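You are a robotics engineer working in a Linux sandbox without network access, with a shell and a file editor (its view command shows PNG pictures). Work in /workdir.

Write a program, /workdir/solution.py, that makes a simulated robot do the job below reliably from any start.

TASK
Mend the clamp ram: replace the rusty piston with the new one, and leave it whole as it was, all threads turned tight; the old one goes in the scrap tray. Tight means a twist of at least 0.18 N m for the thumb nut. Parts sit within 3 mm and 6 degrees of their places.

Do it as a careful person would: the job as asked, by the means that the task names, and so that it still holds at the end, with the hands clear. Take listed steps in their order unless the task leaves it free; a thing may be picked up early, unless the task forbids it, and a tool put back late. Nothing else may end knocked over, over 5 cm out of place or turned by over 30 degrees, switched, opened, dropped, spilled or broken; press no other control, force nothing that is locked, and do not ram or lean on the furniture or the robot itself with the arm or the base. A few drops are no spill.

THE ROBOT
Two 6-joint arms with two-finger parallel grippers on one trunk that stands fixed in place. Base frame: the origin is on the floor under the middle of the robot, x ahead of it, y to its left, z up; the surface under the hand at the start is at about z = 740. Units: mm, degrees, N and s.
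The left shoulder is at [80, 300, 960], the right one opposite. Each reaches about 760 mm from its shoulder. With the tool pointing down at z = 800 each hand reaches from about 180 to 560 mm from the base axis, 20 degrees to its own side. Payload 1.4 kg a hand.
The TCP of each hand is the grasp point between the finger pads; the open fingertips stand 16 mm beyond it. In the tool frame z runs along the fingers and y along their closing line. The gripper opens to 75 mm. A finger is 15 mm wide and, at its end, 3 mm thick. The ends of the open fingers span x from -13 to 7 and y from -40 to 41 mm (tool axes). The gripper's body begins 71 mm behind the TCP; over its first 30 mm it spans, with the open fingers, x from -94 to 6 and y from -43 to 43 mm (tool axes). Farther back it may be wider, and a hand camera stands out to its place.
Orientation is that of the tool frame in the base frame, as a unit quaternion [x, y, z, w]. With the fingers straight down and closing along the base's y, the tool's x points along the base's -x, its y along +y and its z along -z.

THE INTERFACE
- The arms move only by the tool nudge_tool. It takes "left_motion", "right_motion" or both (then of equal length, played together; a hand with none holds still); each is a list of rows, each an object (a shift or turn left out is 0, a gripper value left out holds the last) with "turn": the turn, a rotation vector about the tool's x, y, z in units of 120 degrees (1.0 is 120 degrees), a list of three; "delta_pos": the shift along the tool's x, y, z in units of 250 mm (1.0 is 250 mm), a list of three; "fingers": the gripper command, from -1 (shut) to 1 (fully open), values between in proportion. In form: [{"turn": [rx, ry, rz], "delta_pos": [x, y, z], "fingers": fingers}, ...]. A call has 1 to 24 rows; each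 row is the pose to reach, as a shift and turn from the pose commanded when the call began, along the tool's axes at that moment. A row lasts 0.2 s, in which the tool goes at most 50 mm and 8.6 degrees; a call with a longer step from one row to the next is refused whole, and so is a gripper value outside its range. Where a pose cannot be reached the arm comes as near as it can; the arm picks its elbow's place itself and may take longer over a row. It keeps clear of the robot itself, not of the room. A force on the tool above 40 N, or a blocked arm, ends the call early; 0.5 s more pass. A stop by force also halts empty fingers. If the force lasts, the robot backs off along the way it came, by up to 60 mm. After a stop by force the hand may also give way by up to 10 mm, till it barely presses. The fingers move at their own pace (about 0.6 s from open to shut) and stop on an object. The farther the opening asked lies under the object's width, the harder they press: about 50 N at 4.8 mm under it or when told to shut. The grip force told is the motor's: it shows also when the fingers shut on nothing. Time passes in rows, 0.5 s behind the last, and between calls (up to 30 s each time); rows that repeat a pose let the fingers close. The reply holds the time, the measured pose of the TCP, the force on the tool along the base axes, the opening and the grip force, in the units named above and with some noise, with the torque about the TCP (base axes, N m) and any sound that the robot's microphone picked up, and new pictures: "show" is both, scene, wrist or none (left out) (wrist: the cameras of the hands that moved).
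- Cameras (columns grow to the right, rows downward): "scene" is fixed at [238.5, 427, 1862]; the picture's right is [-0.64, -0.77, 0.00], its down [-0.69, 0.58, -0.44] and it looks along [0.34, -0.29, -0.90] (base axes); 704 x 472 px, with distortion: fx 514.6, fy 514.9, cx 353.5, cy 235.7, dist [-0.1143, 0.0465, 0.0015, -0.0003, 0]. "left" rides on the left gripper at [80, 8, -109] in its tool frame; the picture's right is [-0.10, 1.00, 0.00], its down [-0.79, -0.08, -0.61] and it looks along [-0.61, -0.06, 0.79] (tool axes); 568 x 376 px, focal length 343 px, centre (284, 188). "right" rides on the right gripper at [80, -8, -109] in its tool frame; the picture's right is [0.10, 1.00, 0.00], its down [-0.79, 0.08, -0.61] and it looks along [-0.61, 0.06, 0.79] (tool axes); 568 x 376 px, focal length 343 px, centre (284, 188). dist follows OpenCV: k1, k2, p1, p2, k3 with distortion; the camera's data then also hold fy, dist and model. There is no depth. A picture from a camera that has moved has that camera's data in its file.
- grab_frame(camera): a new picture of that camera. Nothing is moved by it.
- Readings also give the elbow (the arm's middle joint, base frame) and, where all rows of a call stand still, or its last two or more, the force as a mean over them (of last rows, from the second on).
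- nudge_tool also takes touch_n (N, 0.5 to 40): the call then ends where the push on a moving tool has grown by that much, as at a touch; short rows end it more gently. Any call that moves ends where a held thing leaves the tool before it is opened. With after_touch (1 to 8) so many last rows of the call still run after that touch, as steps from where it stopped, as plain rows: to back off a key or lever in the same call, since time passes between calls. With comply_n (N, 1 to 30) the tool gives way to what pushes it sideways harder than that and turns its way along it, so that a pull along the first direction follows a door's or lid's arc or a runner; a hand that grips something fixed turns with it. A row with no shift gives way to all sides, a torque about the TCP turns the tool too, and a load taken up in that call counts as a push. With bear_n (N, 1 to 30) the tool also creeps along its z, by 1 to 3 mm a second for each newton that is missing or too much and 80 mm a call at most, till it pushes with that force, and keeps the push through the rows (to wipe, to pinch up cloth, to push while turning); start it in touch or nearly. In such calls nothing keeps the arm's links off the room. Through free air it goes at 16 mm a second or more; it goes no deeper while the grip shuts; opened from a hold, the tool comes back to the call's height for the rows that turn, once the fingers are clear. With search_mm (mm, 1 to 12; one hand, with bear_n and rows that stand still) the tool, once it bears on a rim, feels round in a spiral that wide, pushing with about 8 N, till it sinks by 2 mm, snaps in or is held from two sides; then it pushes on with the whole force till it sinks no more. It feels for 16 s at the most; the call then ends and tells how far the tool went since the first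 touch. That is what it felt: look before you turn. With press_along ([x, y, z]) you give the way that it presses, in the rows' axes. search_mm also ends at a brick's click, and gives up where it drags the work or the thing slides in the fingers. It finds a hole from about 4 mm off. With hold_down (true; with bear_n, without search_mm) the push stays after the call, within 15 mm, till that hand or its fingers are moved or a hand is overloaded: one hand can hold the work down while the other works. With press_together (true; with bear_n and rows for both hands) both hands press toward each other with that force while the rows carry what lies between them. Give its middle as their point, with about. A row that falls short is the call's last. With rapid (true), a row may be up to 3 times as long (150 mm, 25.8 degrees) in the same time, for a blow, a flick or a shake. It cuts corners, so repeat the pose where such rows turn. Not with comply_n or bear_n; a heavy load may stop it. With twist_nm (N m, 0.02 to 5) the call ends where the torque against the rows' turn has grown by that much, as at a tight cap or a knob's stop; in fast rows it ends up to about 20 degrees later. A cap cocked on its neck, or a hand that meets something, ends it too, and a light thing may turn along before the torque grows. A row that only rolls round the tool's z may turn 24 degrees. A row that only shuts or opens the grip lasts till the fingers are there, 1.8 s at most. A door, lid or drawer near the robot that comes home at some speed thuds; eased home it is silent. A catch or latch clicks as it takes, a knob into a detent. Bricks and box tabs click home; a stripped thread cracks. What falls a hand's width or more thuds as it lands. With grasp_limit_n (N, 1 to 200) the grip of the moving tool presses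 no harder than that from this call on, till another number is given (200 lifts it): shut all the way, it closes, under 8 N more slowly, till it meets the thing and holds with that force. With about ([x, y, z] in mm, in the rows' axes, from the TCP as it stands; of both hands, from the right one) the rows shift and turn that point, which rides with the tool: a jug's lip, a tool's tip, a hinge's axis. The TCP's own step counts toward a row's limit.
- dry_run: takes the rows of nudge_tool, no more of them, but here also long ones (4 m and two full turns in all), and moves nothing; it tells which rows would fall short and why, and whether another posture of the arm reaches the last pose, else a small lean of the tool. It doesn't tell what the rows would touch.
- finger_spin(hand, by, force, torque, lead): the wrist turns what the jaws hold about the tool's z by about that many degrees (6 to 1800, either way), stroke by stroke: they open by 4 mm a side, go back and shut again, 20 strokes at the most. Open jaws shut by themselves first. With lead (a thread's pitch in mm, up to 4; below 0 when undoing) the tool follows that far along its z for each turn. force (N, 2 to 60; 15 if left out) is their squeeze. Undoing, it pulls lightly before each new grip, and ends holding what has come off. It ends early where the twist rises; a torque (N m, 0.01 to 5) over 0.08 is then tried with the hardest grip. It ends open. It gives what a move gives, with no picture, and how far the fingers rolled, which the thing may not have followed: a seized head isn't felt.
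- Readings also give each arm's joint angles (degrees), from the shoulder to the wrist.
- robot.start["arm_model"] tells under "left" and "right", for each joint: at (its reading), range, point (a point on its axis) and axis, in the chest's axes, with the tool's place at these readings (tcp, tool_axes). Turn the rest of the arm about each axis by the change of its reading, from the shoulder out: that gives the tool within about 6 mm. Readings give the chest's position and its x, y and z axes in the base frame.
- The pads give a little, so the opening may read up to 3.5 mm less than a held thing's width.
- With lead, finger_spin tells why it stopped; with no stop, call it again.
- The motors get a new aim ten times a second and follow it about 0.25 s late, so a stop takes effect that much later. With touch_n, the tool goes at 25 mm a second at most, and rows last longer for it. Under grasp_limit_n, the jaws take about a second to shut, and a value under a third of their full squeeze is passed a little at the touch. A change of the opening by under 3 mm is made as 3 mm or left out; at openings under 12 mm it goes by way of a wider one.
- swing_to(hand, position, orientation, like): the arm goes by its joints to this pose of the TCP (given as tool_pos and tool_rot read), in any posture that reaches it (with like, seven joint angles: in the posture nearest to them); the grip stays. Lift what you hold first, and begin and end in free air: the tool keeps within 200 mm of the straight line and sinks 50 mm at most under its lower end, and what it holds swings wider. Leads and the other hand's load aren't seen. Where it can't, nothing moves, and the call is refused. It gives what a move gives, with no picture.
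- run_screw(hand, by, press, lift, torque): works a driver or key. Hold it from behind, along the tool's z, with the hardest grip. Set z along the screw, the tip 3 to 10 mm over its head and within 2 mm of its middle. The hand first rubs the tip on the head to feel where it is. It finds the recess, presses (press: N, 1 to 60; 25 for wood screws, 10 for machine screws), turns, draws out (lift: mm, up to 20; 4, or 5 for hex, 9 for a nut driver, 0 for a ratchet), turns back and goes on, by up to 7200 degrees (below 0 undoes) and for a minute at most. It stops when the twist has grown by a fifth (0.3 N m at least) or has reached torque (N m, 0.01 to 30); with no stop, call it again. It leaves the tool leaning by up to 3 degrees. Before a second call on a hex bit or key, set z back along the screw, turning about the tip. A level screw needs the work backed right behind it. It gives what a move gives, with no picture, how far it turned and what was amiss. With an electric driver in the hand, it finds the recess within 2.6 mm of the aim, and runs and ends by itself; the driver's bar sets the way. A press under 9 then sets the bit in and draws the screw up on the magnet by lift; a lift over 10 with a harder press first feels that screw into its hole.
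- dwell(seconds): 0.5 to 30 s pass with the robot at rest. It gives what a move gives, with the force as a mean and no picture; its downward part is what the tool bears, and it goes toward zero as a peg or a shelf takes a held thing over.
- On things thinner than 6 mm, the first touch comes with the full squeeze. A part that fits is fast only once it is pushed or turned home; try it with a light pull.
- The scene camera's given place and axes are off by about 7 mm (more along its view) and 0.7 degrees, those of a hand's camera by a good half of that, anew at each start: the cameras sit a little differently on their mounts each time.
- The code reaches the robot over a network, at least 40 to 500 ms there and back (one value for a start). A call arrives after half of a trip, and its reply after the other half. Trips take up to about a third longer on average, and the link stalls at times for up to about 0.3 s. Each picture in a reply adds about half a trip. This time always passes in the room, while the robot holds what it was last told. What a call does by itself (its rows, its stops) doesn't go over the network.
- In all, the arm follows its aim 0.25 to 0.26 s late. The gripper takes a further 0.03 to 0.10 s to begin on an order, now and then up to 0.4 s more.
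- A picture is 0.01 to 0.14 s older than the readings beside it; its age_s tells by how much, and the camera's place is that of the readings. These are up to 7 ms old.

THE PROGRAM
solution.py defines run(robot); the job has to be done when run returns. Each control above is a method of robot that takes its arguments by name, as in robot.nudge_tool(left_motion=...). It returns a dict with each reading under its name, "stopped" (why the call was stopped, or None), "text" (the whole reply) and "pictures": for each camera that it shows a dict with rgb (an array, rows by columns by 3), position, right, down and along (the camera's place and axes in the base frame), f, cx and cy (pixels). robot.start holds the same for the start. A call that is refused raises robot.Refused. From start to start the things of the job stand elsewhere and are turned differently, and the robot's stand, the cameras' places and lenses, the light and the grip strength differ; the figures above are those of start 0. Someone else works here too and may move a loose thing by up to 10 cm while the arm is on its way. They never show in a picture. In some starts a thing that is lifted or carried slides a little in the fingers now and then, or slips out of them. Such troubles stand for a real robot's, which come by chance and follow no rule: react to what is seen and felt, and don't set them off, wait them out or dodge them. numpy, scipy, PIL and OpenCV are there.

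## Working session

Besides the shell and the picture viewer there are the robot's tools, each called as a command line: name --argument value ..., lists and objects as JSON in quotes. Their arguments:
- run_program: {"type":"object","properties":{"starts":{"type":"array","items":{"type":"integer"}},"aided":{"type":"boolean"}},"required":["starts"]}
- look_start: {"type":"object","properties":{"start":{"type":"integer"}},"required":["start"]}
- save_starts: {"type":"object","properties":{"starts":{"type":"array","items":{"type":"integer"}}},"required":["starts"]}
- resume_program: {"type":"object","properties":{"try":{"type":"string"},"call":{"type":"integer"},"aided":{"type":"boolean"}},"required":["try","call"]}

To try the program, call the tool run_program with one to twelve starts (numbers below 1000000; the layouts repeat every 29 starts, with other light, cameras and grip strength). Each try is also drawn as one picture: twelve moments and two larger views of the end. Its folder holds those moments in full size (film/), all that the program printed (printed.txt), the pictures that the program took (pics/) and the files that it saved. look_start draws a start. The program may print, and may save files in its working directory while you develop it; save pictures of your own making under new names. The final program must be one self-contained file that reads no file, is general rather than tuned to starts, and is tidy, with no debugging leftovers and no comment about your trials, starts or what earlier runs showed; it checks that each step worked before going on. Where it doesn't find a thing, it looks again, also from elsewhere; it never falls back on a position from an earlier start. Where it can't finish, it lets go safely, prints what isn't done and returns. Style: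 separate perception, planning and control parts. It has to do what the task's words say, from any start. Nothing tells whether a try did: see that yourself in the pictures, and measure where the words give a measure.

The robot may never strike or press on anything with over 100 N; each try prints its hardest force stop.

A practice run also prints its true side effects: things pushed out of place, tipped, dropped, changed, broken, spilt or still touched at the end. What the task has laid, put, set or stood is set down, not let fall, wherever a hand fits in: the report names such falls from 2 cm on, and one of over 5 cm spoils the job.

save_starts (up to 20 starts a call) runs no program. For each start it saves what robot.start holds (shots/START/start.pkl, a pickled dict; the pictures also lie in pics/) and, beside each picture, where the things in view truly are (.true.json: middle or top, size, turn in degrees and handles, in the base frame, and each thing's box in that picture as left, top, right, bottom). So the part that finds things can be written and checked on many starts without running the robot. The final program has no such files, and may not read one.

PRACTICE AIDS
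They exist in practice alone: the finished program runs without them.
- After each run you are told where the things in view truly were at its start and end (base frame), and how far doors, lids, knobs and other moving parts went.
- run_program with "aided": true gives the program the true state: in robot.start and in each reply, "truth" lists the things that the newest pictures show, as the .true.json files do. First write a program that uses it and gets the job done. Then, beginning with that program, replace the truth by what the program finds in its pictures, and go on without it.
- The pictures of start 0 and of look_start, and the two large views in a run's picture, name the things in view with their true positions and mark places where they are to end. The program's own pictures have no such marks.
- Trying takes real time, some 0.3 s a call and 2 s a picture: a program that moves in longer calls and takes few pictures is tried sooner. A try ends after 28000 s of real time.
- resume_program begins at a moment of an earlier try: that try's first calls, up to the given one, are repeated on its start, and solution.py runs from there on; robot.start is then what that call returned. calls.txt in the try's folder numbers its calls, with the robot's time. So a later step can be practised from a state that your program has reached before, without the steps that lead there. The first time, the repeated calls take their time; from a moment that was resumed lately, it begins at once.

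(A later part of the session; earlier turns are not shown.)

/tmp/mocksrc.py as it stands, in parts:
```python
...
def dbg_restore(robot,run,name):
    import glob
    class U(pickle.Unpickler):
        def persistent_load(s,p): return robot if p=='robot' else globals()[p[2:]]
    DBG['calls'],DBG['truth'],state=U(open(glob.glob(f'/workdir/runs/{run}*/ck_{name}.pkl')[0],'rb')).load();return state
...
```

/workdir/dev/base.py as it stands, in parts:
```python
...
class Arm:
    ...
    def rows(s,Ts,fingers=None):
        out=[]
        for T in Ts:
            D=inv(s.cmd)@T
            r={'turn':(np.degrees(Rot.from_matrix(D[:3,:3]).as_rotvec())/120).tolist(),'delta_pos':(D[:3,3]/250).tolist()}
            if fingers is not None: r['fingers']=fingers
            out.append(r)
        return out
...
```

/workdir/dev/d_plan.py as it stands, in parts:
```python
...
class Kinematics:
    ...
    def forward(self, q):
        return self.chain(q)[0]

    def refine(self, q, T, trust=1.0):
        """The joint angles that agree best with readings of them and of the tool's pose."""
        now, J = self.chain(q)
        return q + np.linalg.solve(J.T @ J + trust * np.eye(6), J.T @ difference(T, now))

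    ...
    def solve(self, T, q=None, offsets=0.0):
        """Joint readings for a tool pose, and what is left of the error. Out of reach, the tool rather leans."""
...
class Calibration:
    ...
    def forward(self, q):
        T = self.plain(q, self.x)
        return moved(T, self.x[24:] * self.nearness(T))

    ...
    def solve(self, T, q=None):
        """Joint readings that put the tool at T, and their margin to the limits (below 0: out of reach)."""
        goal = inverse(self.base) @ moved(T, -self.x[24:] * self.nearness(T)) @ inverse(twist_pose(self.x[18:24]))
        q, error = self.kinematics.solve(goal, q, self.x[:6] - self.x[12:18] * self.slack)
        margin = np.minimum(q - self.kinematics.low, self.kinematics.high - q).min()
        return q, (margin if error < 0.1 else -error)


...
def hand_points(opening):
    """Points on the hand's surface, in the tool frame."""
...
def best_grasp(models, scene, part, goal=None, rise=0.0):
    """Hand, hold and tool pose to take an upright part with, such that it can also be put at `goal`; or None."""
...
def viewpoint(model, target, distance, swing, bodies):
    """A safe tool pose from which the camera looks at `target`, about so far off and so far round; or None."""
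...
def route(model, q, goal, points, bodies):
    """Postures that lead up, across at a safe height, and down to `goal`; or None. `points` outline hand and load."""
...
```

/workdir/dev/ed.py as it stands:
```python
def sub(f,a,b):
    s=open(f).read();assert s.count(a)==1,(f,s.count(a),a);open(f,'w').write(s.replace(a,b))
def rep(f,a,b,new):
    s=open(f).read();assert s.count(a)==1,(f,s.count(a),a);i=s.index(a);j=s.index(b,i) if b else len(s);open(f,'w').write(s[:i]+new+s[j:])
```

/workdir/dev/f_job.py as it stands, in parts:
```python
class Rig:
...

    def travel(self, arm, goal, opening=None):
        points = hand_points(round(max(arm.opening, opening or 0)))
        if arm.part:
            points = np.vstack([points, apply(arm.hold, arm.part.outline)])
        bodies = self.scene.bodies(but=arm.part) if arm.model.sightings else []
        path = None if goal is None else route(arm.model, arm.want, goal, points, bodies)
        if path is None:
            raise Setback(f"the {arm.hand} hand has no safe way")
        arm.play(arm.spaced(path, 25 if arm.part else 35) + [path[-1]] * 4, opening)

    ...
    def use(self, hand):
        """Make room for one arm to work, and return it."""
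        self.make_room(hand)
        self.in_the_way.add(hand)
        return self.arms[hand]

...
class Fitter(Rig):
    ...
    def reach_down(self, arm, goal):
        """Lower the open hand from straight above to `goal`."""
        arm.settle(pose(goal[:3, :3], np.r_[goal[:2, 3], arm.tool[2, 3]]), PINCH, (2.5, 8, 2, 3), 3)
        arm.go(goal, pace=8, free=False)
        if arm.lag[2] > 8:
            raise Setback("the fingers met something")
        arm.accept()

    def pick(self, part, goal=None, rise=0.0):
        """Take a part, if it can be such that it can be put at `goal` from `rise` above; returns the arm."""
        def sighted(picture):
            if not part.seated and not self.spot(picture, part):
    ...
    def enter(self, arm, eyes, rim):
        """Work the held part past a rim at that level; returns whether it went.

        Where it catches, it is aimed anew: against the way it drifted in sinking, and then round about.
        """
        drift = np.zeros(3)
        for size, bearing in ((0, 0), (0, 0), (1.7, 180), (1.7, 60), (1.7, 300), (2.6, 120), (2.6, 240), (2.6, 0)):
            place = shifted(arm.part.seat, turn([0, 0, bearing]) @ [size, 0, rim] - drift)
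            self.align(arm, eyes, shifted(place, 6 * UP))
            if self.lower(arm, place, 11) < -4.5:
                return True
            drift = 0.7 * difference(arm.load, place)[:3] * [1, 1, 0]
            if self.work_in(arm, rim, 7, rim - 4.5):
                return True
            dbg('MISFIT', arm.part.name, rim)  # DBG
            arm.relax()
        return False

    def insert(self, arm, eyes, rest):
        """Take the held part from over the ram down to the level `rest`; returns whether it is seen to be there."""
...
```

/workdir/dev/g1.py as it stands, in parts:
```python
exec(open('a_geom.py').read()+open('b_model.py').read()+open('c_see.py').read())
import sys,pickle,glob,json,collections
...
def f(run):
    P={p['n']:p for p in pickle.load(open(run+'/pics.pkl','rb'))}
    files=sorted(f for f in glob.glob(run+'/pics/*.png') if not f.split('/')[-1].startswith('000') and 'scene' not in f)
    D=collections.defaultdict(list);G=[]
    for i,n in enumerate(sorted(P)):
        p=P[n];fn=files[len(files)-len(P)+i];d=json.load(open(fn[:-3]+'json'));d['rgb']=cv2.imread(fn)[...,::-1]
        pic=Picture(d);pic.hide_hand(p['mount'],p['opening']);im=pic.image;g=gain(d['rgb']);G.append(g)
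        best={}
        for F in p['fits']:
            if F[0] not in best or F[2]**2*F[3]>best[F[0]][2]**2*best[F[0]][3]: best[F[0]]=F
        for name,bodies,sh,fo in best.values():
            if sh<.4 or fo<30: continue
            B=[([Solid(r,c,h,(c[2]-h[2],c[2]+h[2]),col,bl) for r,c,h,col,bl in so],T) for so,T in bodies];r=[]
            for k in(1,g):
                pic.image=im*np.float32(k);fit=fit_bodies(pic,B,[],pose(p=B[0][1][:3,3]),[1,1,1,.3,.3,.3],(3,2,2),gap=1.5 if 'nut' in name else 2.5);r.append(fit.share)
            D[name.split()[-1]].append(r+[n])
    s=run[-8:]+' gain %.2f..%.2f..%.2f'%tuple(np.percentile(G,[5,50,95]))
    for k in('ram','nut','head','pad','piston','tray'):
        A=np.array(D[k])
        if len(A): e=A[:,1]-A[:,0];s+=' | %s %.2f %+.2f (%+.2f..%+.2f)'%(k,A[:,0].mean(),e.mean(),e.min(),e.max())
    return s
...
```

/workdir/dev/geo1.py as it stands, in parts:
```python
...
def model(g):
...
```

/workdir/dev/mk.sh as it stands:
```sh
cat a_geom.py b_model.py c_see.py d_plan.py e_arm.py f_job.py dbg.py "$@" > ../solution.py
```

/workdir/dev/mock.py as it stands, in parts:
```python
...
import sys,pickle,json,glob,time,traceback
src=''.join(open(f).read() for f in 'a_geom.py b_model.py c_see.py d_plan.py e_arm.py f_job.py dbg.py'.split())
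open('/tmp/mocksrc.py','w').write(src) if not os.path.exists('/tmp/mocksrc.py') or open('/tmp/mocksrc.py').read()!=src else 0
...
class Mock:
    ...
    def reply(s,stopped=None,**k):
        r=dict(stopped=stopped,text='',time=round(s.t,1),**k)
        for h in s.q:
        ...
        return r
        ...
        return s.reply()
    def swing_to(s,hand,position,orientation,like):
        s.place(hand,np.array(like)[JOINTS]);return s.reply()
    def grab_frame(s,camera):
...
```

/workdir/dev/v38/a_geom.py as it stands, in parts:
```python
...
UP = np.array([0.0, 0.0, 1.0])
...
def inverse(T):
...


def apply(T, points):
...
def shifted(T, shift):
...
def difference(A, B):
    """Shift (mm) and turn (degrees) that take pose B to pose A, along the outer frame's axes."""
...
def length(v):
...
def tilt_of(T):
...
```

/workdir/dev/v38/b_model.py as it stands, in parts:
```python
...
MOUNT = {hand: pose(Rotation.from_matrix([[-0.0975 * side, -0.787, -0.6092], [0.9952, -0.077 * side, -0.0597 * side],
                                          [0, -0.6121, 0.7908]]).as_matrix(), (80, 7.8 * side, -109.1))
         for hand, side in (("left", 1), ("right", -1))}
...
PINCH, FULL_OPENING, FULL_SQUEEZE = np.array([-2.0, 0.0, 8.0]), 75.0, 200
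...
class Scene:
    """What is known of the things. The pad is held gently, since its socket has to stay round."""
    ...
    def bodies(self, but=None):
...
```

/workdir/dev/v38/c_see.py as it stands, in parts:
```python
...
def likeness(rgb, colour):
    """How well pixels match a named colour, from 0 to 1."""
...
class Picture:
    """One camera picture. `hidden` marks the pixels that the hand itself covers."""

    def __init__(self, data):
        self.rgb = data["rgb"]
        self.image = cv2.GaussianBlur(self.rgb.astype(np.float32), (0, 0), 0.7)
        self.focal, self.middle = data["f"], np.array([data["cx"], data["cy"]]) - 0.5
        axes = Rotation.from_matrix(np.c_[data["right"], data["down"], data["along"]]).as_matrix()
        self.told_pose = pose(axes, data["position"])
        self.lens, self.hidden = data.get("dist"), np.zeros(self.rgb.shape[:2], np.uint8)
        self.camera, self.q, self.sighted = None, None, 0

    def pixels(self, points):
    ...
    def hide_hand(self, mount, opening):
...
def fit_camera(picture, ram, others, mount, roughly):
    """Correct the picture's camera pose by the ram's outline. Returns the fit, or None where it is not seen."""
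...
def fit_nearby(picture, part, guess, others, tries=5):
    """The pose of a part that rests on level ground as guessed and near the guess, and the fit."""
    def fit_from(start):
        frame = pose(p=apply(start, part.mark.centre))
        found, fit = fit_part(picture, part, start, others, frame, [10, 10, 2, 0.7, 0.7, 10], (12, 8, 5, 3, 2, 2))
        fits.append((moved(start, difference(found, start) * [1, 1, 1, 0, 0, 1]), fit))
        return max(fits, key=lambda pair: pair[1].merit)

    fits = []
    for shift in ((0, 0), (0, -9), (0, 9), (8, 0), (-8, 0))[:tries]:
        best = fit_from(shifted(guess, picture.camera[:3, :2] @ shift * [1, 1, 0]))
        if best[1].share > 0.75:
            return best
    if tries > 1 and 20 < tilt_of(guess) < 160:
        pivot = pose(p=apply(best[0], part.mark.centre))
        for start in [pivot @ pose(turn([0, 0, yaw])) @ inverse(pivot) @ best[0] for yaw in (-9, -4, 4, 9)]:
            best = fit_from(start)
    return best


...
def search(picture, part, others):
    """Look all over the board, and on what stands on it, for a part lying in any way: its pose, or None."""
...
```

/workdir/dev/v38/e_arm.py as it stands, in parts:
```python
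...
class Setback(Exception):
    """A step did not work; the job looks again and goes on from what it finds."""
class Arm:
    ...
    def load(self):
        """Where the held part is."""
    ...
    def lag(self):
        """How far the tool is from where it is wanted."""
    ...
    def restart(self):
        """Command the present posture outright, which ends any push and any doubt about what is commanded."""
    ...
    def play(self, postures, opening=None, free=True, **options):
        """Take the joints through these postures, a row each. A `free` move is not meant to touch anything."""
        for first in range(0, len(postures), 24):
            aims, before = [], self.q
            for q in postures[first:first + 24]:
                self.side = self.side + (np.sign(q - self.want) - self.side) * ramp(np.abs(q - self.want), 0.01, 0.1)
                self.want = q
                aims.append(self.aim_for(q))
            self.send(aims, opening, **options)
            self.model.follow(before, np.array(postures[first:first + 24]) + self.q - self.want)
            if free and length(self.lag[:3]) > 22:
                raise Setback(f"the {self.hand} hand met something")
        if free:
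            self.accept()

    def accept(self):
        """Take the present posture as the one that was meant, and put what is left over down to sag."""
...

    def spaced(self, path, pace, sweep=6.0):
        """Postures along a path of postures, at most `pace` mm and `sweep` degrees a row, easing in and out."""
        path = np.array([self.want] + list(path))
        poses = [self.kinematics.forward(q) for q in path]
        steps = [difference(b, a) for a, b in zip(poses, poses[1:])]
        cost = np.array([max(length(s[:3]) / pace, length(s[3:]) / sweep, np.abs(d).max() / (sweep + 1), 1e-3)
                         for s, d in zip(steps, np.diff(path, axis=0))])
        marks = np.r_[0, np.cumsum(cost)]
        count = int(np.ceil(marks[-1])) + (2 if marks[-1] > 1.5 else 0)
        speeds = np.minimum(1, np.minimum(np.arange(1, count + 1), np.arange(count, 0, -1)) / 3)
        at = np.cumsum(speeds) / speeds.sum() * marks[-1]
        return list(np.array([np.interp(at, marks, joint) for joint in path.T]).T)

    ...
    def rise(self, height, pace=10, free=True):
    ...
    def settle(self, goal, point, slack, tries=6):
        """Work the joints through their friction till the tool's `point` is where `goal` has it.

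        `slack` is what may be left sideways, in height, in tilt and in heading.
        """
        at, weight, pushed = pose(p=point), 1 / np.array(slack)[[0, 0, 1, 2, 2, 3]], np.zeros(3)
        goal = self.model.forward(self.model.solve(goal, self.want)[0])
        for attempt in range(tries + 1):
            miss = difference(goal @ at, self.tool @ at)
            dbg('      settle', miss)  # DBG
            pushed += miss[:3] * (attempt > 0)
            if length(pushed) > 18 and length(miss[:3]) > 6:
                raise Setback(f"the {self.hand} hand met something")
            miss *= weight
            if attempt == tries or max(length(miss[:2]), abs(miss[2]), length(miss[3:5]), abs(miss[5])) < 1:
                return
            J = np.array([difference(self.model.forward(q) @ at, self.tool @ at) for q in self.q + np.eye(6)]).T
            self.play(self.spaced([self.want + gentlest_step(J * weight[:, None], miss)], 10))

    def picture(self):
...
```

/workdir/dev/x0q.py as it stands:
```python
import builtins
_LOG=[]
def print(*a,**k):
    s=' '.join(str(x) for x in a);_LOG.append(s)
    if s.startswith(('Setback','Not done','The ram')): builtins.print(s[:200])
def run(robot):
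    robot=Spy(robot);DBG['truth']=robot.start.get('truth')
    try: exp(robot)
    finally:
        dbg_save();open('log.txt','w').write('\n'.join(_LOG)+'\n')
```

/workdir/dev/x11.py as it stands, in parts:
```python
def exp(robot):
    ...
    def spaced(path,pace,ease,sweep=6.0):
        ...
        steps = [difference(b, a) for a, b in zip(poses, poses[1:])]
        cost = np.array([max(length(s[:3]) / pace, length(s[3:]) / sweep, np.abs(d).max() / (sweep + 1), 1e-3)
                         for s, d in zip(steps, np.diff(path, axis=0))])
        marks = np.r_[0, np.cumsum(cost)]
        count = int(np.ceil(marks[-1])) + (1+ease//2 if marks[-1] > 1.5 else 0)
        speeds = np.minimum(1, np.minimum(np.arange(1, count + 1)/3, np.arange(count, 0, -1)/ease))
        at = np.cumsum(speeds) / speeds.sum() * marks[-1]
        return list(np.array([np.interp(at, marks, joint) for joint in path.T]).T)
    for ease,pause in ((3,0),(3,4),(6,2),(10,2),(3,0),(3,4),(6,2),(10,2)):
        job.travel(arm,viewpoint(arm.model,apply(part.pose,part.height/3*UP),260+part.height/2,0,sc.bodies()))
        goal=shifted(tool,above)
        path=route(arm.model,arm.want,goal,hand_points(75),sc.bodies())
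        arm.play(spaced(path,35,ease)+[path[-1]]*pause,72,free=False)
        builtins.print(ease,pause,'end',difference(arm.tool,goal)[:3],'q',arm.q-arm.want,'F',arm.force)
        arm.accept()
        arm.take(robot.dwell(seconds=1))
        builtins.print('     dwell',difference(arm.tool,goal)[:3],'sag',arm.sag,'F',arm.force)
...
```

View /tmp/a.png

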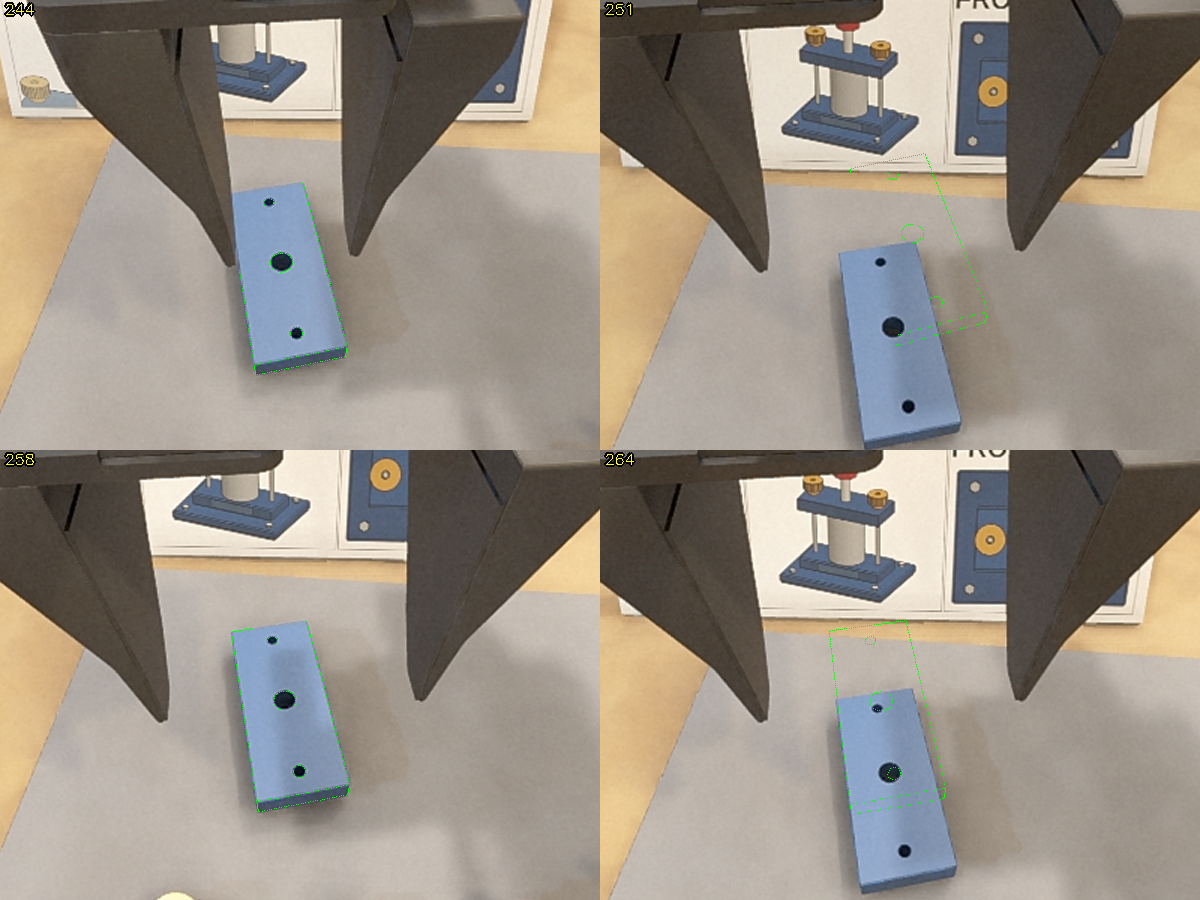

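```bash
cd /workdir/dev; python3 - <<'E'
s=open('x11.py').read()
i=s.index("    for ease,pause in")
s=s[:i]+'''    view=viewpoint(arm.model,apply(part.pose,part.height/3*UP),260+part.height/2,0,sc.bodies())
    def burst(tag):
        out=[]
        for i in range(7):
            o=robot.grab_frame(camera='left');d=o['pictures']['left'];p=Picture(d)
            q=arm.kinematics.refine(arm.q,p.told_pose@inverse(MOUNT['left']),0.001)
            m=(likeness(p.image,'blue')>.6);m[230:]=0
            n,lab,st,cen=cv2.connectedComponentsWithStats(np.uint8(m));k=1+st[1:,4].argmax()
            pred=p.pixels(apply(inverse(arm.model.forward(q)@arm.mount),apply(part.pose,[0,0,18])))
            out.append('%.0f/%.0f(%.2f)'%(cen[k][1],pred[1],d.get('age_s',0)))
            if i>3: time.sleep(.4)
        builtins.print(tag,'q-want',arm.q-arm.want,' '.join(out))
    for ease,pause in ((3,0),(3,4),(8,2),(3,0),(8,2)):
        job.travel(arm,shifted(tool,above),72);arm.restart()
        path=route(arm.model,arm.want,view,hand_points(75),sc.bodies())
        if ease==3 and not pause: builtins.print(np.array(spaced(path,35,ease)).round(1))
        arm.play(spaced(path,35,ease)+[path[-1]]*pause,72)
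        burst((ease,pause))
'''
open('x12.py','w').write(s)
E
sh mk.sh x0q.py x12.py
```

```text
(no output)
```

resume_program --try "038_start138" --call 241

```text
start 138: the program ran to its end; ended at 624 s after 51 calls; force stops 0; side effects: none; picture: runs/042_start138/film.png
truly, at the start (base frame, mm): new piston middle [543.0, 254.0, 816.0], turned 86.0 degrees; ram head middle [435.0, 110.0, 852.0], turned -90.0 degrees; rubber pad middle [435.0, 110.0, 908.0], turned -90.0 degrees; thumb nut middle [435.0, 155.0, 871.0], turned -90.0 degrees; thumb nut middle [435.0, 65.0, 871.0], turned -90.0 degrees; ram scrap top [485.0, -190.0, 756.0], turned -90.0 degrees; scrap tray middle [485.0, -190.0, 767.0], turned -90.0 degrees; ram barrel middle [435.0, 110.0, 815.0], turned -90.0 degrees; ram kit board middle [505.0, 110.0, 752.0], turned -90.0 degrees; ram leaflet middle [788.0, 408.0, 873.0], turned -87.0 degrees
truly, at the end (base frame, mm): new piston middle [436.0, 110.0, 846.0], turned 57.0 degrees; ram head middle [542.0, 379.0, 762.0], turned 15.0 degrees; rubber pad middle [426.0, 259.0, 764.0], turned -135.0 degrees; thumb nut middle [423.0, 339.0, 760.0], turned 18.0 degrees; thumb nut middle [423.0, 418.0, 760.0], turned 158.0 degrees; rusty piston middle [493.0, -187.0, 820.0], turned -121.0 degrees; ram scrap top [485.0, -190.0, 756.0], turned -90.0 degrees; ram barrel middle [435.0, 110.0, 815.0], turned -90.0 degrees; ram kit board middle [505.0, 110.0, 752.0], turned -90.0 degrees; ram leaflet middle [788.0, 408.0, 873.0], turned -87.0 degrees; scrap tray middle [485.0, -190.0, 767.0], turned -90.0 degrees
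[[-10.1  67.5  37.3  71.2  90.4   6.2]
 [-10.1  67.7  32.9  75.4  90.4   6.2]
 [-10.1  67.3  28.   80.   90.4   6.2]
 [-10.1  63.2  28.   81.5  90.4   6.2]
 [-10.1  59.2  29.7  81.8  90.4   6. ]
 [-10.   55.5  36.4  79.8  90.4   5. ]
 [-10.   51.8  43.1  77.8  90.3   4.1]
 [ -9.9  48.1  49.8  75.9  90.3   3.1]
 [ -9.8  44.4  56.5  73.9  90.3   2.2]
 [ -9.8  41.9  61.   72.6  90.3   1.5]
 [ -9.7  40.7  63.2  71.9  90.3   1.2]]
(3, 0) q-want [0. 0. 0. 0. 0. 0.] 91/134(0.03) 113/134(0.03) 125/138(0.04) 125/138(0.03) 125/138(0.03) 125/138(0.04) 125/138(0.02)
(3, 4) q-want [0. 0. 0. 0. 0. 0.] 137/151(0.05) 140/152(0.04) 140/152(0.04) 140/153(0.02) 140/153(0.02) 140/153(0.03) 140/152(0.03)
(8, 2) q-want [0. 0. 0. 0. 0. 0.] 136/148(0.02) 136/148(0.03) 136/148(0.03) 136/148(0.04) 136/148(0.04) 136/148(0.04) 136/148(0.05)
[[ -9.9  69.   35.9  72.4  90.2   6. ]
 [ -9.9  69.2  31.5  76.7  90.2   6. ]
 [-10.   67.4  28.   80.7  90.2   6. ]
 [-10.   63.3  28.   82.2  90.2   6. ]
 [-10.   59.3  29.6  82.5  90.1   5.8]
 [-10.   55.6  36.4  80.4  90.2   4.9]
 [ -9.9  51.9  43.1  78.3  90.2   3.9]
 [ -9.8  48.1  49.8  76.1  90.2   3. ]
 [ -9.8  44.4  56.5  74.   90.2   2.1]
 [ -9.7  42.   61.   72.6  90.2   1.5]
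 [ -9.7  40.7  63.2  71.9  90.2   1.2]]
(3, 0) q-want [0. 0. 0. 0. 0. 0.] 87/133(0.05) 109/133(0.05) 124/137(0.02) 124/137(0.02) 124/137(0.03) 124/137(0.04) 124/137(0.05)
(8, 2) q-want [0. 0. 0. 0. 0. 0.] 134/147(0.03) 136/149(0.03) 136/149(0.02) 136/149(0.02) 136/149(0.03) 136/149(0.03) 136/149(0.03)
```

```bash
cd /workdir/dev; cat > /tmp/e.py <<'E'
from ed import *
rep('e_arm.py','''    def spaced(self, path, pace''','''        path = np.array([self.want] + list(path))''','''    def spaced(self, path, pace, ease=3, sweep=6.0):
        """Postures along a path of postures, at most `pace` mm and `sweep` degrees a row, easing out over `ease` rows."""
''')
sub('e_arm.py','''(2 if marks[-1] > 1.5 else 0)
        speeds = np.minimum(1, np.minimum(np.arange(1, count + 1), np.arange(count, 0, -1)) / 3)''','''(1 + ease // 2 if marks[-1] > 1.5 else 0)
        speeds = np.minimum(1, np.minimum(np.arange(1, count + 1) / 3, np.arange(count, 0, -1) / ease))''')
sub('f_job.py','''arm.play(arm.spaced(path, 25 if arm.part else 35) + [path[-1]] * 4, opening)''','''arm.play(arm.spaced(path, 25 if arm.part else 35, ease=8) + [path[-1]] * 2, opening)''')
sub('c_see.py','''        self.rgb = data["rgb"]
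        self.image = cv2.GaussianBlur(self.rgb.astype(np.float32), (0, 0), 0.7)
''','''        gain = np.clip(155 / (np.percentile(data["rgb"][..., 1], 70) + 1), 1, 1.5)
        self.image = cv2.GaussianBlur(np.float32(gain * data["rgb"]), (0, 0), 0.7)
''')
sub('c_see.py','np.zeros(self.rgb.shape[:2], np.uint8)','np.zeros(self.image.shape[:2], np.uint8)')
sub('c_see.py','"""One camera picture. `hidden` marks','"""One camera picture, brightened if it is dim. `hidden` marks')
sub('e_arm.py','''np.zeros(3)
        goal = self.model.forward(self.model.solve(goal, self.want)[0])''','''np.zeros(3)
        goal = self.model.forward(self.model.solve(goal, self.want)[0])''')
sub('e_arm.py','if length(pushed) > 18 and length(miss[:3]) > 6:','if attempt > 1 and length(pushed) > 26 and length(miss[:3]) > 6:')
sub('f_job.py','''        if arm.lag[2] > 8:
            raise Setback("the fingers met something")
        arm.accept()

    def pick''','''        if arm.lag[2] > 8:
            arm.rise(-6, free=False)
            if arm.lag[2] > 14:
                raise Setback("the fingers met something")
        arm.accept()

    def pick''')
sub('mock.py','''    def swing_to(s,''','''    def dwell(s,seconds): return s.reply()
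    def swing_to(s,''')
E
PYTHONPATH=. python3 /tmp/e.py; grep -n "\.rgb" [a-f]_*.py
cat > x13.py <<'E'
def exp(robot):
    run=open('/workdir/dev/which.txt').read().split()
    job=dbg_restore(robot,run[0],run[1]);sc=job.scene;part=sc.head
    hand,hold,tool=best_grasp(job.models,sc,part,part.seat,part.guided+20);arm=job.use(hand)
    above=(part.top-apply(tool,PINCH)[2]+25)*UP
    def burst(tag):
        P=[];t0=arm.reply['time']
        for i in range(4):
            p=Picture(robot.grab_frame(camera='left')['pictures']['left']);p.hide_hand(arm.mount,arm.opening);P.append(p)
            if i==2: time.sleep(1)
        out=[]
        g=lambda p:np.uint8(np.clip(p.image[...,1],0,255))
        pts=cv2.goodFeaturesToTrack(g(P[-1]),60,.02,10,mask=np.uint8(cv2.dilate(P[-1].hidden,np.ones((25,25)))==0))
        for p in P[:-1]:
            n,ok,_=cv2.calcOpticalFlowPyrLK(g(P[-1]),g(p),pts,None);fl=np.median((n-pts)[:,0],0)
            out.append('%s motors %s'%(fl.round(1),difference(p.told_pose,P[-1].told_pose)[[0,2,4]].round(1)))
        builtins.print(tag,' | '.join(out))
    far=shifted(tool,above);view=viewpoint(arm.model,apply(part.pose,part.height/3*UP),260+part.height/2,0,sc.bodies())
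    ram=viewpoint(arm.model,80*UP,300,0,sc.bodies());near=viewpoint(arm.model,np.array([-80,250,0]),300,0,sc.bodies())
    high=viewpoint(arm.model,np.array([60,250,0]),400,0,sc.bodies())
    for tag,T in(('far',far),('near',near),('far',far),('high',high),('ram',ram),('far',far),('ram',ram),('far',far)):
        job.travel(arm,T,72);burst(tag)
    arm.rise(60);burst('rise');arm.rise(-60,pace=8);burst('down');arm.rise(25,pace=6);burst('lift')
E
sh mk.sh x0q.py x13.py
```

```text
(no output)
```

resume_program --try "038_start138" --call 241

```text
start 138: the program ran to its end; ended at 638 s after 57 calls; force stops 0; side effects: none; picture: runs/043_start138/film.png
truly, at the start (base frame, mm): new piston middle [543.0, 254.0, 816.0], turned 86.0 degrees; ram head middle [435.0, 110.0, 852.0], turned -90.0 degrees; rubber pad middle [435.0, 110.0, 908.0], turned -90.0 degrees; thumb nut middle [435.0, 155.0, 871.0], turned -90.0 degrees; thumb nut middle [435.0, 65.0, 871.0], turned -90.0 degrees; ram scrap top [485.0, -190.0, 756.0], turned -90.0 degrees; scrap tray middle [485.0, -190.0, 767.0], turned -90.0 degrees; ram barrel middle [435.0, 110.0, 815.0], turned -90.0 degrees; ram kit board middle [505.0, 110.0, 752.0], turned -90.0 degrees; ram leaflet middle [788.0, 408.0, 873.0], turned -87.0 degrees
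truly, at the end (base frame, mm): new piston middle [436.0, 110.0, 846.0], turned 57.0 degrees; ram head middle [542.0, 379.0, 762.0], turned 15.0 degrees; rubber pad middle [426.0, 259.0, 764.0], turned -135.0 degrees; thumb nut middle [423.0, 339.0, 760.0], turned 18.0 degrees; thumb nut middle [423.0, 418.0, 760.0], turned 158.0 degrees; rusty piston middle [493.0, -187.0, 820.0], turned -121.0 degrees; ram scrap top [485.0, -190.0, 756.0], turned -90.0 degrees; ram leaflet middle [788.0, 408.0, 873.0], turned -87.0 degrees; ram kit board middle [505.0, 110.0, 752.0], turned -90.0 degrees; ram barrel middle [435.0, 110.0, 815.0], turned -90.0 degrees; scrap tray middle [485.0, -190.0, 767.0], turned -90.0 degrees
far [-0.   0.3] motors [ 0.  -0.2  0. ] | [0.  0.3] motors [ 0.  -0.2  0. ] | [0.  0.2] motors [ 0.  -0.1  0. ]
near [0.1 0. ] motors [ 0.1  0.1 -0. ] | [ 0.1 -0. ] motors [ 0.   0.1 -0. ] | [ 0.1 -0. ] motors [ 0.   0.1 -0. ]
far [-0.1  0.2] motors [ 0.  -0.1  0. ] | [0.  0.2] motors [ 0.  -0.1  0. ] | [-0.1  0.1] motors [ 0.  -0.1  0. ]
high [-0.2 -0.6] motors [ 0.1  0.1 -0. ] | [-0.  -0.1] motors [ 0.   0.1 -0. ] | [-0.  -0.1] motors [ 0.   0.1 -0. ]
ram [-0.2 -0.1] motors [ 0.  0. -0.] | [-0.1 -0. ] motors [0. 0. 0.] | [-0.1 -0. ] motors [0. 0. 0.]
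far [-0.   0.1] motors [ 0.  -0.1  0. ] | [-0.   0.1] motors [ 0.  -0.1  0. ] | [0.  0.1] motors [0. 0. 0.]
ram [-0.1 -0.1] motors [ 0.1  0.  -0. ] | [-0.1 -0.1] motors [ 0.1  0.  -0. ] | [-0.1 -0.1] motors [ 0.1  0.  -0. ]
far [-0.3  0.3] motors [-0.1  0.   0. ] | [-0.3  0.2] motors [-0.1  0.   0. ] | [-0.2  0.2] motors [-0.1  0.   0. ]
rise [-0.  -0.7] motors [ 0.1  0.  -0.1] | [ 0.2 -0. ] motors [ 0.1 -0.1 -0. ] | [0. 0.] motors [ 0.  -0.1 -0. ]
down [-0.2 -0.1] motors [ 0.  0. -0.] | [-0.2 -0.1] motors [ 0.  0. -0.] | [-0.2 -0. ] motors [ 0.  0. -0.]
lift [ 0.1 -0.3] motors [ 0.1 -0.4  0. ] | [-0.2  0.1] motors [ 0.  -0.1  0. ] | [-0.1  0.1] motors [ 0.  -0.1  0. ]
```

```bash
cd /workdir/dev; sed -i 's/if free and length(self.lag\[:3\]) > 22:/if free and length(self.lag[:3]) > 28:/' e_arm.py; grep -a -B12 -A4 "Setback.*reach" ../runs/038_start150/log.txt | grep -av " sag " | cut -c1-250; mkdir -p /tmp/m; N=6 sh mk_m.sh "3 11 0 0" "9 5 0 0" "12 3 1 1" "24 4 1 1"
```

```text
[41]   fit new piston 0.18 26 [0.95 3.61 4.35 3.46 6.94 4.69]
[41]   fit new piston 0.11 14 [1.86 3.72 4.48 2.49 7.68 8.47]
   option 0.0 [-114.32  -81.83  -12.  ] -0.01 0.23 45 0.29
   option 97.0 [-102.56 -112.42   10.32] -92.32 0.35 105 0.18
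   option 97.0 [-95.88 -85.27   9.27] 1.68 0.21 62 0.43
   option 80.0 [-118.13 -112.91    7.35] 82.25 0.28 72 0.14
   option 80.0 [-114.85  -62.41    6.69] -83.42 0.23 68 0.32
   option 55.0 [-115.21  -89.19    3.51] 88.14 0.46 76 0.27
   option 55.0 [-98.06 -83.96   4.8 ] -103.24 0.33 99 0.22
[42] 180.6 l nudge 8   p [-181.1  186.6  203.2] F [ 1.7 -1.3  1.8] Tz 0.02 w 75.1 0.1  {'left hand out of reach, approached as far as the arm can': "row 6 (row 6: the arm would meet the robot's body; short by 13.0 mm and 4.0 degrees)"}
[43] 181.4 l restart 0   p [-182.   186.8  202.9] F [ 2.  -1.  -0.2] Tz -0.01 w 75.1 0.0  
Setback: the left arm was stopped (left hand out of reach, approached as far as the arm can)
REFUSED it found no way there; nothing moved
[43] 181.4 l restart 0   p [-182.   186.8  202.9] F [ 2.  -1.  -0.2] Tz -0.01 w 75.1 0.0  
[44] 184.2 l nudge 11   p [-58.8 228.  235.2] F [-4.9 -1.6 -3.6] Tz -0.05 w 75.1 0.0  
RESULT ['3', '11', '0', '0'] [435. 110.] OK sim 1022 cpu 115 {}
RESULT ['9', '5', '0', '0'] [485. 160.] OK sim 1017 cpu 117 {}
   1 Setback: the rubber pad slipped out of the fingers
   1 @@ moved new piston [180.49  80.35   0.  ]
   1 Setback: the new piston is not where it was
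RESULT ['12', '3', '1', '1'] [385. 110.] OK sim 1019 cpu 108 {'HIT left rubber pad': 44}
   1 @@ moved new piston [174.55  50.68   0.  ]
   1 Setback: the new piston is not where it was
RESULT ['24', '4', '1', '1'] [385.  10.] OK sim 1036 cpu 108 {}
```

```bash
cd /workdir/dev; grep -a -n "^\[[0-9]*\] [0-9]\|Setback\|DONE\|^cand" ../runs/038_start150/log.txt | sed -n 18,50p | cut -c1-130;  grep -a -B8 -A3 "HIT" /tmp/m/12_3_1_1.txt | grep -av " sag \|option" | cut -c1-150 | head -40
```

```text
56:[27] 55.6 r nudge 8   p [ -39.2 -292.3  186.3] F [2.3 1.7 0.9] Tz -0.03 w 75.1 0.0  
59:cand 0.98 [  68. -301.    0.]
63:DONE find the scrap tray 49.6 55.6
65:[29] 59.1 r nudge 9   p [ -29.8 -492.9  266. ] F [ 2.5 -0.4 -0.2] Tz -0.05 w 75.1 0.1  
67:[30] 60.5 l nudge 4   p [-56.2 228.9 238.8] F [2.8 0.7 2.4] Tz -0.02 w 75.1 0.0  
71:cand 0.41 [110. 203.   0.]
75:[32] 63.3 l nudge 7   p [  2.1  95.5 234.6] F [-4.4  2.5 -3.2] Tz 0.05 w 75.1 0.0  
79:cand 0.3 [110. 197.   0.]
83:cand 0.22 [-97. -94.   0.]
313:[34] 94.5 l nudge 11   p [-42.9 322.3 238.1] F [3.5 0.9 1.8] Tz 0.02 w 75.1 0.0  
315:cand 0.39 [113. 206.   0.]
319:cand 0.11 [-139.  512.    0.]
440:[36] 110.6 l nudge 6   p [-15.4 252.4 255. ] F [2.5 1.  1.9] Tz -0.0 w 75.1 0.0  
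442:[37] 113.6 r nudge 12   p [ -34.6 -224.   236.9] F [-3.2 -3.5 -2.2] Tz 0.03 w 75.1 0.0  
446:cand 0.53 [-109.    8.    0.]
672:cand 0.39 [ 125. -262.    0.]
905:cand 0.28 [-31. 398.   0.]
1018:[39] 146.6 r nudge 12   p [ -27.9 -492.5  266.4] F [2.8 0.3 1.9] Tz 0.03 w 75.1 0.0  
1020:[40] 148.8 l nudge 8   p [-132.3  139.7  239.8] F [4.3 0.3 2.6] Tz 0.0 w 75.1 0.0  
1024:cand 0.37 [-160.  137.    0.]
1145:cand 0.36 [-118.   47.    0.]
1265:cand 0.17 [-115.  -79.    0.]
1386:[42] 180.6 l nudge 8   p [-181.1  186.6  203.2] F [ 1.7 -1.3  1.8] Tz 0.02 w 75.1 0.1  {'left hand out of reach, approached a
1387:[43] 181.4 l restart 0   p [-182.   186.8  202.9] F [ 2.  -1.  -0.2] Tz -0.01 w 75.1 0.0  
1389:Setback: the left arm was stopped (left hand out of reach, approached as far as the arm can)
1391:[43] 181.4 l restart 0   p [-182.   186.8  202.9] F [ 2.  -1.  -0.2] Tz -0.01 w 75.1 0.0  
1393:[44] 184.2 l nudge 11   p [-58.8 228.  235.2] F [-4.9 -1.6 -3.6] Tz -0.05 w 75.1 0.0  
1397:cand 0.42 [110. 203.   0.]
1401:[46] 187.0 l nudge 7   p [  4.3  97.8 236.4] F [-5.7  1.9 -4.1] Tz 0.03 w 75.1 0.0  
1405:cand 0.3 [113. 200.   0.]
1409:[48] 190.0 l nudge 7   p [ 39.8 236.2 187.7] F [-0.9 -0.7  1.5] Tz 0.02 w 75.1 0.0  
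1413:cand 0.28 [110. 206.   0.]
1417:DONE find the new piston 190.0 146.6
      settle [-0.52 -0.32 -0.   -0.03  0.08 -0.04]
[41] 92.9 l nudge 7   p [ -1.5   1.1 170.6] F [0. 0. 0.] Tz 0.0 w 55.4 0  
[42]   fit ram 0.96 406
   sight left [-0.2   0.02 -0.16 -0.02  0.01 -0.01] 
      settle [-0.12 -0.11 -0.83  0.04  0.17  0.01]
[43] 95.5 l nudge 6 {'grasp_limit_n': 10} 0 p [ -1.7   0.9 170.6] F [0. 0. 0.] Tz 0.0 w 33.1 40  
[44] 97.4 l nudge 5   p [ -1.7   0.9 171.9] F [0. 0. 0.] Tz 0.0 w 0 40 the held thing left the tool 
@@ HIT left rubber pad -4.8
[45] 97.4 l restart 0   p [ -1.7   0.9 171.9] F [0. 0. 0.] Tz 0.0 w 0 40  
Setback: the rubber pad slipped out of the fingers
@@ HIT left rubber pad -4.8
[46] 97.4 l restart 0   p [ -1.7   0.9 171.9] F [0. 0. 0.] Tz 0.0 w 0 40  
@@ HIT left rubber pad -4.8
@@ HIT left rubber pad -4.8
[47] 98.7 l nudge 2 {'grasp_limit_n': 200} 14 p [ -1.7   0.9 171.9] F [0. 0. 0.] Tz 0.0 w 14.0 0  
@@ HIT left rubber pad -2.8
[48] 102.0 l nudge 12   p [-82.   48.1 251.2] F [0. 0. 0.] Tz 0.0 w 14.0 0  
[49]   fit ram 0.96 549
--
[483]   fit ram 0.98 570
   sight left [-0.06 -0.    0.02  0.01  0.   -0.02] 
   LEVEL right thumb nut 0.05
      true right thumb nut [  0.   -45.   119.66] 92 0 mine [  0.  -45.  119.7] 0.0 0.0
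DONE check the ram 1014.7 612.3
[484] 1019.3 l nudge 16   p [-74.6 258.5 258.3] F [0. 0. 0.] Tz 0.0 w 55.4 0  
The ram is mended.
RESULT ['12', '3', '1', '1'] [385. 110.] OK sim 1019 cpu 108 {'HIT left rubber pad': 44}
```

```bash
cd /workdir/dev; sed -n '71,82p;315,318p;1397,1416p' ../runs/038_start150/log.txt | grep -av " sag " | cut -c1-130; python3 ov.py 038_start150 1 3 - 31 33 35r 45 47 49; sed -n 1,171p a_geom.py | grep -n "def nearest_axes" -A12
```

```text
cand 0.41 [110. 203.   0.]
[31]   fit new piston 0.78 151 [ 1.35  0.25  1.57  0.19  0.5  10.  ]
[31]   fit new piston 0.78 152 [1.35 0.25 1.56 0.19 0.49 9.98]
   option 0.0 [111.78 202.27  -2.5 ] -0.02 0.78 152 0.01
[32] 63.3 l nudge 7   p [  2.1  95.5 234.6] F [-4.4  2.5 -3.2] Tz 0.05 w 75.1 0.0  
[33]   fit ram 0.75 397 [0.29 0.23 0.28 0.06 0.09 0.09]
   sight left [ 0.13 -0.62 -0.43 -0.03 -0.06 -0.07]
cand 0.3 [110. 197.   0.]
[33]   fit new piston 0.79 152 [0.97 0.43 1.51 0.2  0.39 9.98]
[33]   fit new piston 0.79 152 [0.98 0.42 1.5  0.21 0.39 9.93]
   option 0.0 [112.87 197.83  -3.43] -0.0 0.79 152 0.0
cand 0.39 [113. 206.   0.]
[35]   fit new piston 0.75 156 [ 1.06  0.41  1.49  0.23  0.45 10.  ]
[35]   fit new piston 0.76 160 [1.05 0.41 1.48 0.23 0.45 9.98]
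   option 0.0 [116.41 204.36  -3.95] -0.01 0.76 160 0.02
cand 0.42 [110. 203.   0.]
[45]   fit new piston 0.82 160 [1.37 0.23 1.57 0.19 0.49 9.98]
[45]   fit new piston 0.82 160 [1.37 0.24 1.57 0.19 0.49 9.97]
   option 0.0 [111.15 202.14  -2.14] -0.02 0.82 160 0.01
[46] 187.0 l nudge 7   p [  4.3  97.8 236.4] F [-5.7  1.9 -4.1] Tz 0.03 w 75.1 0.0  
[47]   fit ram 0.77 404 [0.27 0.23 0.28 0.06 0.09 0.09]
   sight left [ 0.26 -0.33 -0.32 -0.01 -0.   -0.04]
cand 0.3 [113. 200.   0.]
[47]   fit new piston 0.9 178 [ 1.02  0.42  1.5   0.16  0.31 10.  ]
[47]   fit new piston 0.9 179 [ 1.01  0.42  1.49  0.16  0.31 10.  ]
   option 0.0 [120.33 201.08   1.88] 0.0 0.9 179 0.95
[48] 190.0 l nudge 7   p [ 39.8 236.2 187.7] F [-0.9 -0.7  1.5] Tz 0.02 w 75.1 0.0  
[49]   fit ram 0.7 257 [0.77 1.18 0.48 0.25 0.12 0.18]
   sight left [ 0.06 -1.22 -0.97  0.1   0.4  -0.16]
cand 0.28 [110. 206.   0.]
[49]   fit new piston 0.79 152 [ 0.97  0.5   1.41  0.24  0.44 10.  ]
[49]   fit new piston 0.95 206 [0.72 0.37 1.22 0.18 0.3  9.96]
   option 0.0 [122.75 200.53  -2.17] -0.03 0.95 206 0.96
80:def nearest_axes(T, axes, is_round):
81-    """The axes of a part's pose, turned about their z as its shape allows to be nearest to `axes`."""
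82-    R = T[:3, :3].T @ axes
83-    spin = np.degrees(np.arctan2(R[1, 0] - R[0, 1], R[0, 0] + R[1, 1]))
84-    return T[:3, :3] @ turn([0, 0, spin if is_round else 180 * round(spin / 180)])
85-
86-
87-def hand_axes(heading, lean=0.0):
88-    """Fingers down with the camera behind them, facing `heading`, tips swung forward by `lean`."""
89-    return turn([0, 0, heading]) @ turn([0, -lean, 0]) @ np.diag([-1.0, 1.0, -1.0])
90-
91-
92-def ramp(x, low, high):
```

View /tmp/a.png

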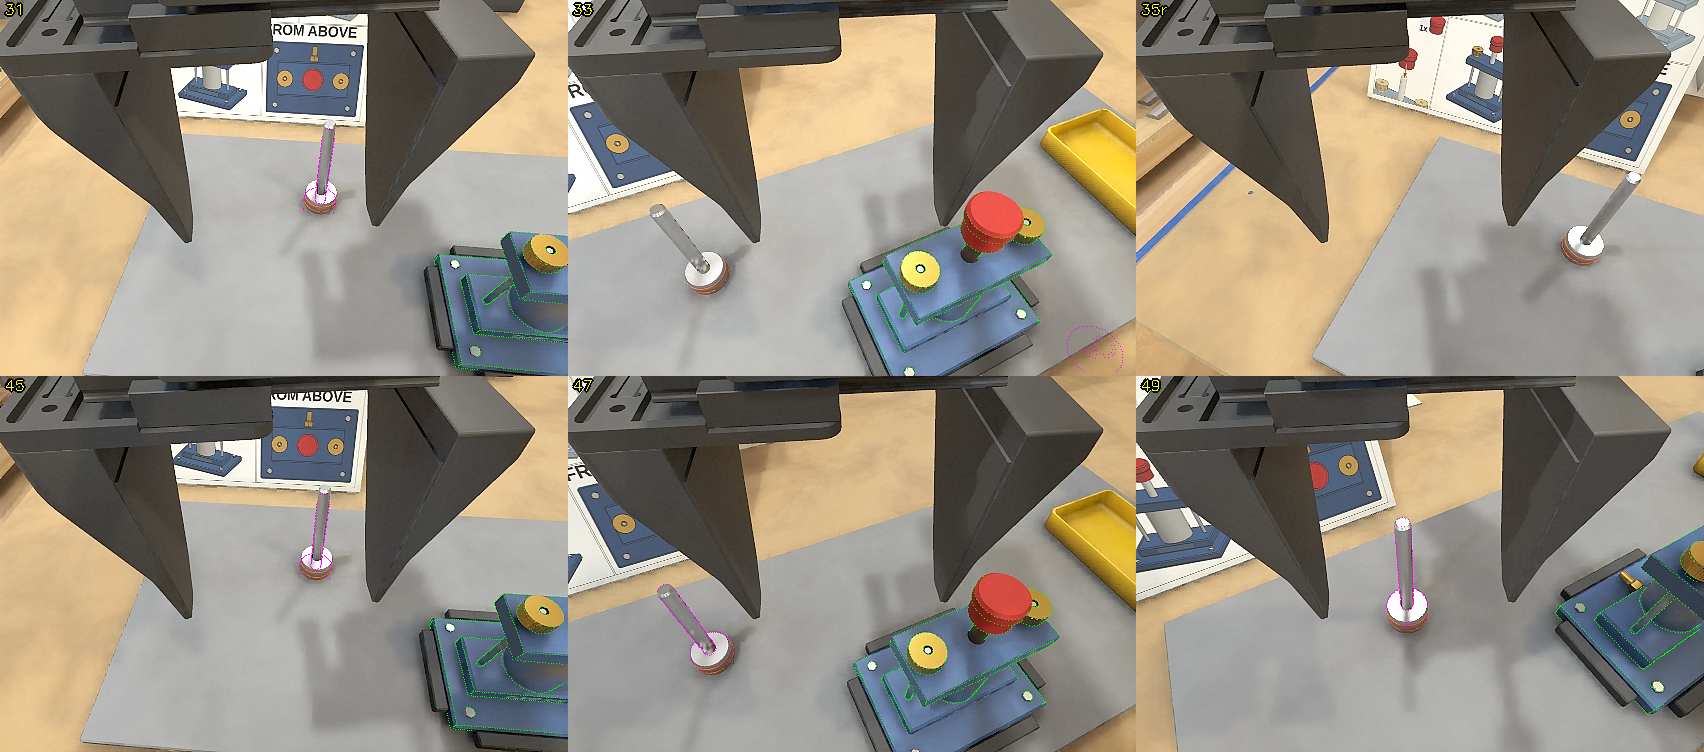

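```bash
cd /workdir/dev; cat > g2.py <<'E'
import sys
src=open('a_geom.py').read()+open('b_model.py').read()+open('c_see.py').read()
src=src.replace('if best[1].share > 0.75:\n            return best','if best[1].share > ENOUGH:\n            return best')
exec(src)
def dbg(*a): pass
def dbg_fit(*a): pass
import pickle,glob,json,re,time
from multiprocessing import Pool
np.set_printoptions(suppress=True,linewidth=200,precision=0)
def f(run):
    global ENOUGH
    L=open(run+'/log.txt').read();m=re.search(r'DONE find the scrap tray.*\n.*call (\d+)',L);a=int(m[1]);b=int(re.search(r'DONE find the new piston.*\n.*call (\d+)',L)[1])
    P={p['n']:p for p in pickle.load(open(run+'/pics.pkl','rb'))}
    files=sorted(f for f in glob.glob(run+'/pics/*.png') if not f.split('/')[-1].startswith('000') and 'scene' not in f)
    s=run[-8:];S=Scene()
    for i,n in enumerate(sorted(P)):
        if not a<n<=b: continue
        p=P[n];fn=files[len(files)-len(P)+i];d=json.load(open(fn[:-3]+'json'));d['rgb']=cv2.imread(fn)[...,::-1]
        pic=Picture(d);pic.hide_hand(p['mount'],p['opening']);pic.camera=p['camera'];fit_camera(pic,S.ram(),[],p['mount'],False)
        r=[]
        for ENOUGH in(.75,.9):
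            T=search(pic,S.new,S.bodies());r.append('-' if T is None else '%.0f,%.0f,%.0f/%.0f'%(*T[:3,3],tilt_of(T)))
        s+=' | '+(r[0] if r[0]==r[1] else r[0]+' => '+r[1])
    return s
with Pool(2) as p:
    for l in p.map(f,sorted(glob.glob('/workdir/runs/03[58]_start*'))): print(l)
E
time python3 g2.py
```

```text
Still running in the background as job /tmp/bash_jobs.1000/30b2a4372fad (pid 10241).
```

```bash
cat /tmp/bash_jobs.1000/30b2a4372fad/stdout /tmp/bash_jobs.1000/30b2a4372fad/stderr; uptime; nproc
```

```text
start118 | -3,157,-1/0 | -2,157,-2/0
start119 | 26,232,-3/0 | 31,230,-2/0
start120 | 12,235,-1/0 | 13,234,-2/0
start122 | 49,138,-2/0 | 47,138,-1/0
start123 | 13,210,-2/0 | 11,210,1/0
start126 | 136,43,-2/0 | 134,44,-1/0
start127 | -56,123,-2/5 | -54,121,-2/0
start130 | 67,155,-0/0 | 68,154,-3/0
start131 | 32,144,-3/0 | 31,144,-2/0
start134 | 97,100,-1/0 | 97,99,-3/0
start135 | -12,122,-3/0 => -12,123,-3/0 | -12,123,-2/0 => -12,123,-3/0
start136 | 27,239,-0/0 | 28,237,-3/0
start137 | 71,121,-2/0 | 70,120,-4/0
start138 | - | 111,143,-3/0
start139 | 109,97,-2/0 | 107,97,-1/0
start141 | 30,164,-2/0 | 30,163,-2/0
start143 | -22,164,-3/0 | -20,163,-3/0
start144 | - => 129,266,-1/0 | 131,266,-1/0 | 131,263,-3/0
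start145 | 130,16,-0/0 | 130,15,-1/0
start150 | - => 123,201,-2/0 | - => 121,201,0/0 | - => 127,201,-3/0 | 117,-249,18/80 | -101,36,4/55 | - => 123,201,-1/0 | 120,201,2/0 | 122,200,-2/0
start157 | - | - => 155,121,-2/0 | 154,120,-2/0
start161 | -18,164,-1/0 | -18,163,-1/0

real	10m7.005s
user	15m17.541s
sys	0m0.215s
 19:59:44 up 14:00,  0 users,  load average: 0.72, 1.18, 0.98
2
```

```bash
cd /workdir/dev; python3 - <<'E'
import sys;sys.path.insert(0,'.')
from ed import *
sub('c_see.py','''        if best[1].share > 0.75:
            return best''','''        if best[1].share > 0.9:
            return best''')
sub('e_arm.py','"""Postures along a path of postures, at most `pace` mm and `sweep` degrees a row, easing out over `ease` rows."""','"""Postures along a path, at most `pace` mm and `sweep` degrees a row, and slowing over `ease` rows."""')
sub('f_job.py','''    def travel(self, arm, goal, opening=None):
''','''    def travel(self, arm, goal, opening=None):
        """Go over everything to a tool pose, ending gently, since the links trail the motors in a fast move."""
''')
E
python3 mkfinal.py; mkdir -p v44; cp [a-f]_*.py v44/; sh mk.sh x0q.py x1.py
```

```text
1943 lines; long: []
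used once: ['BORDER_REPLICATE', 'INTER_AREA', 'INTER_LINEAR', 'INTER_NEAREST', 'MORPH_ELLIPSE']
```

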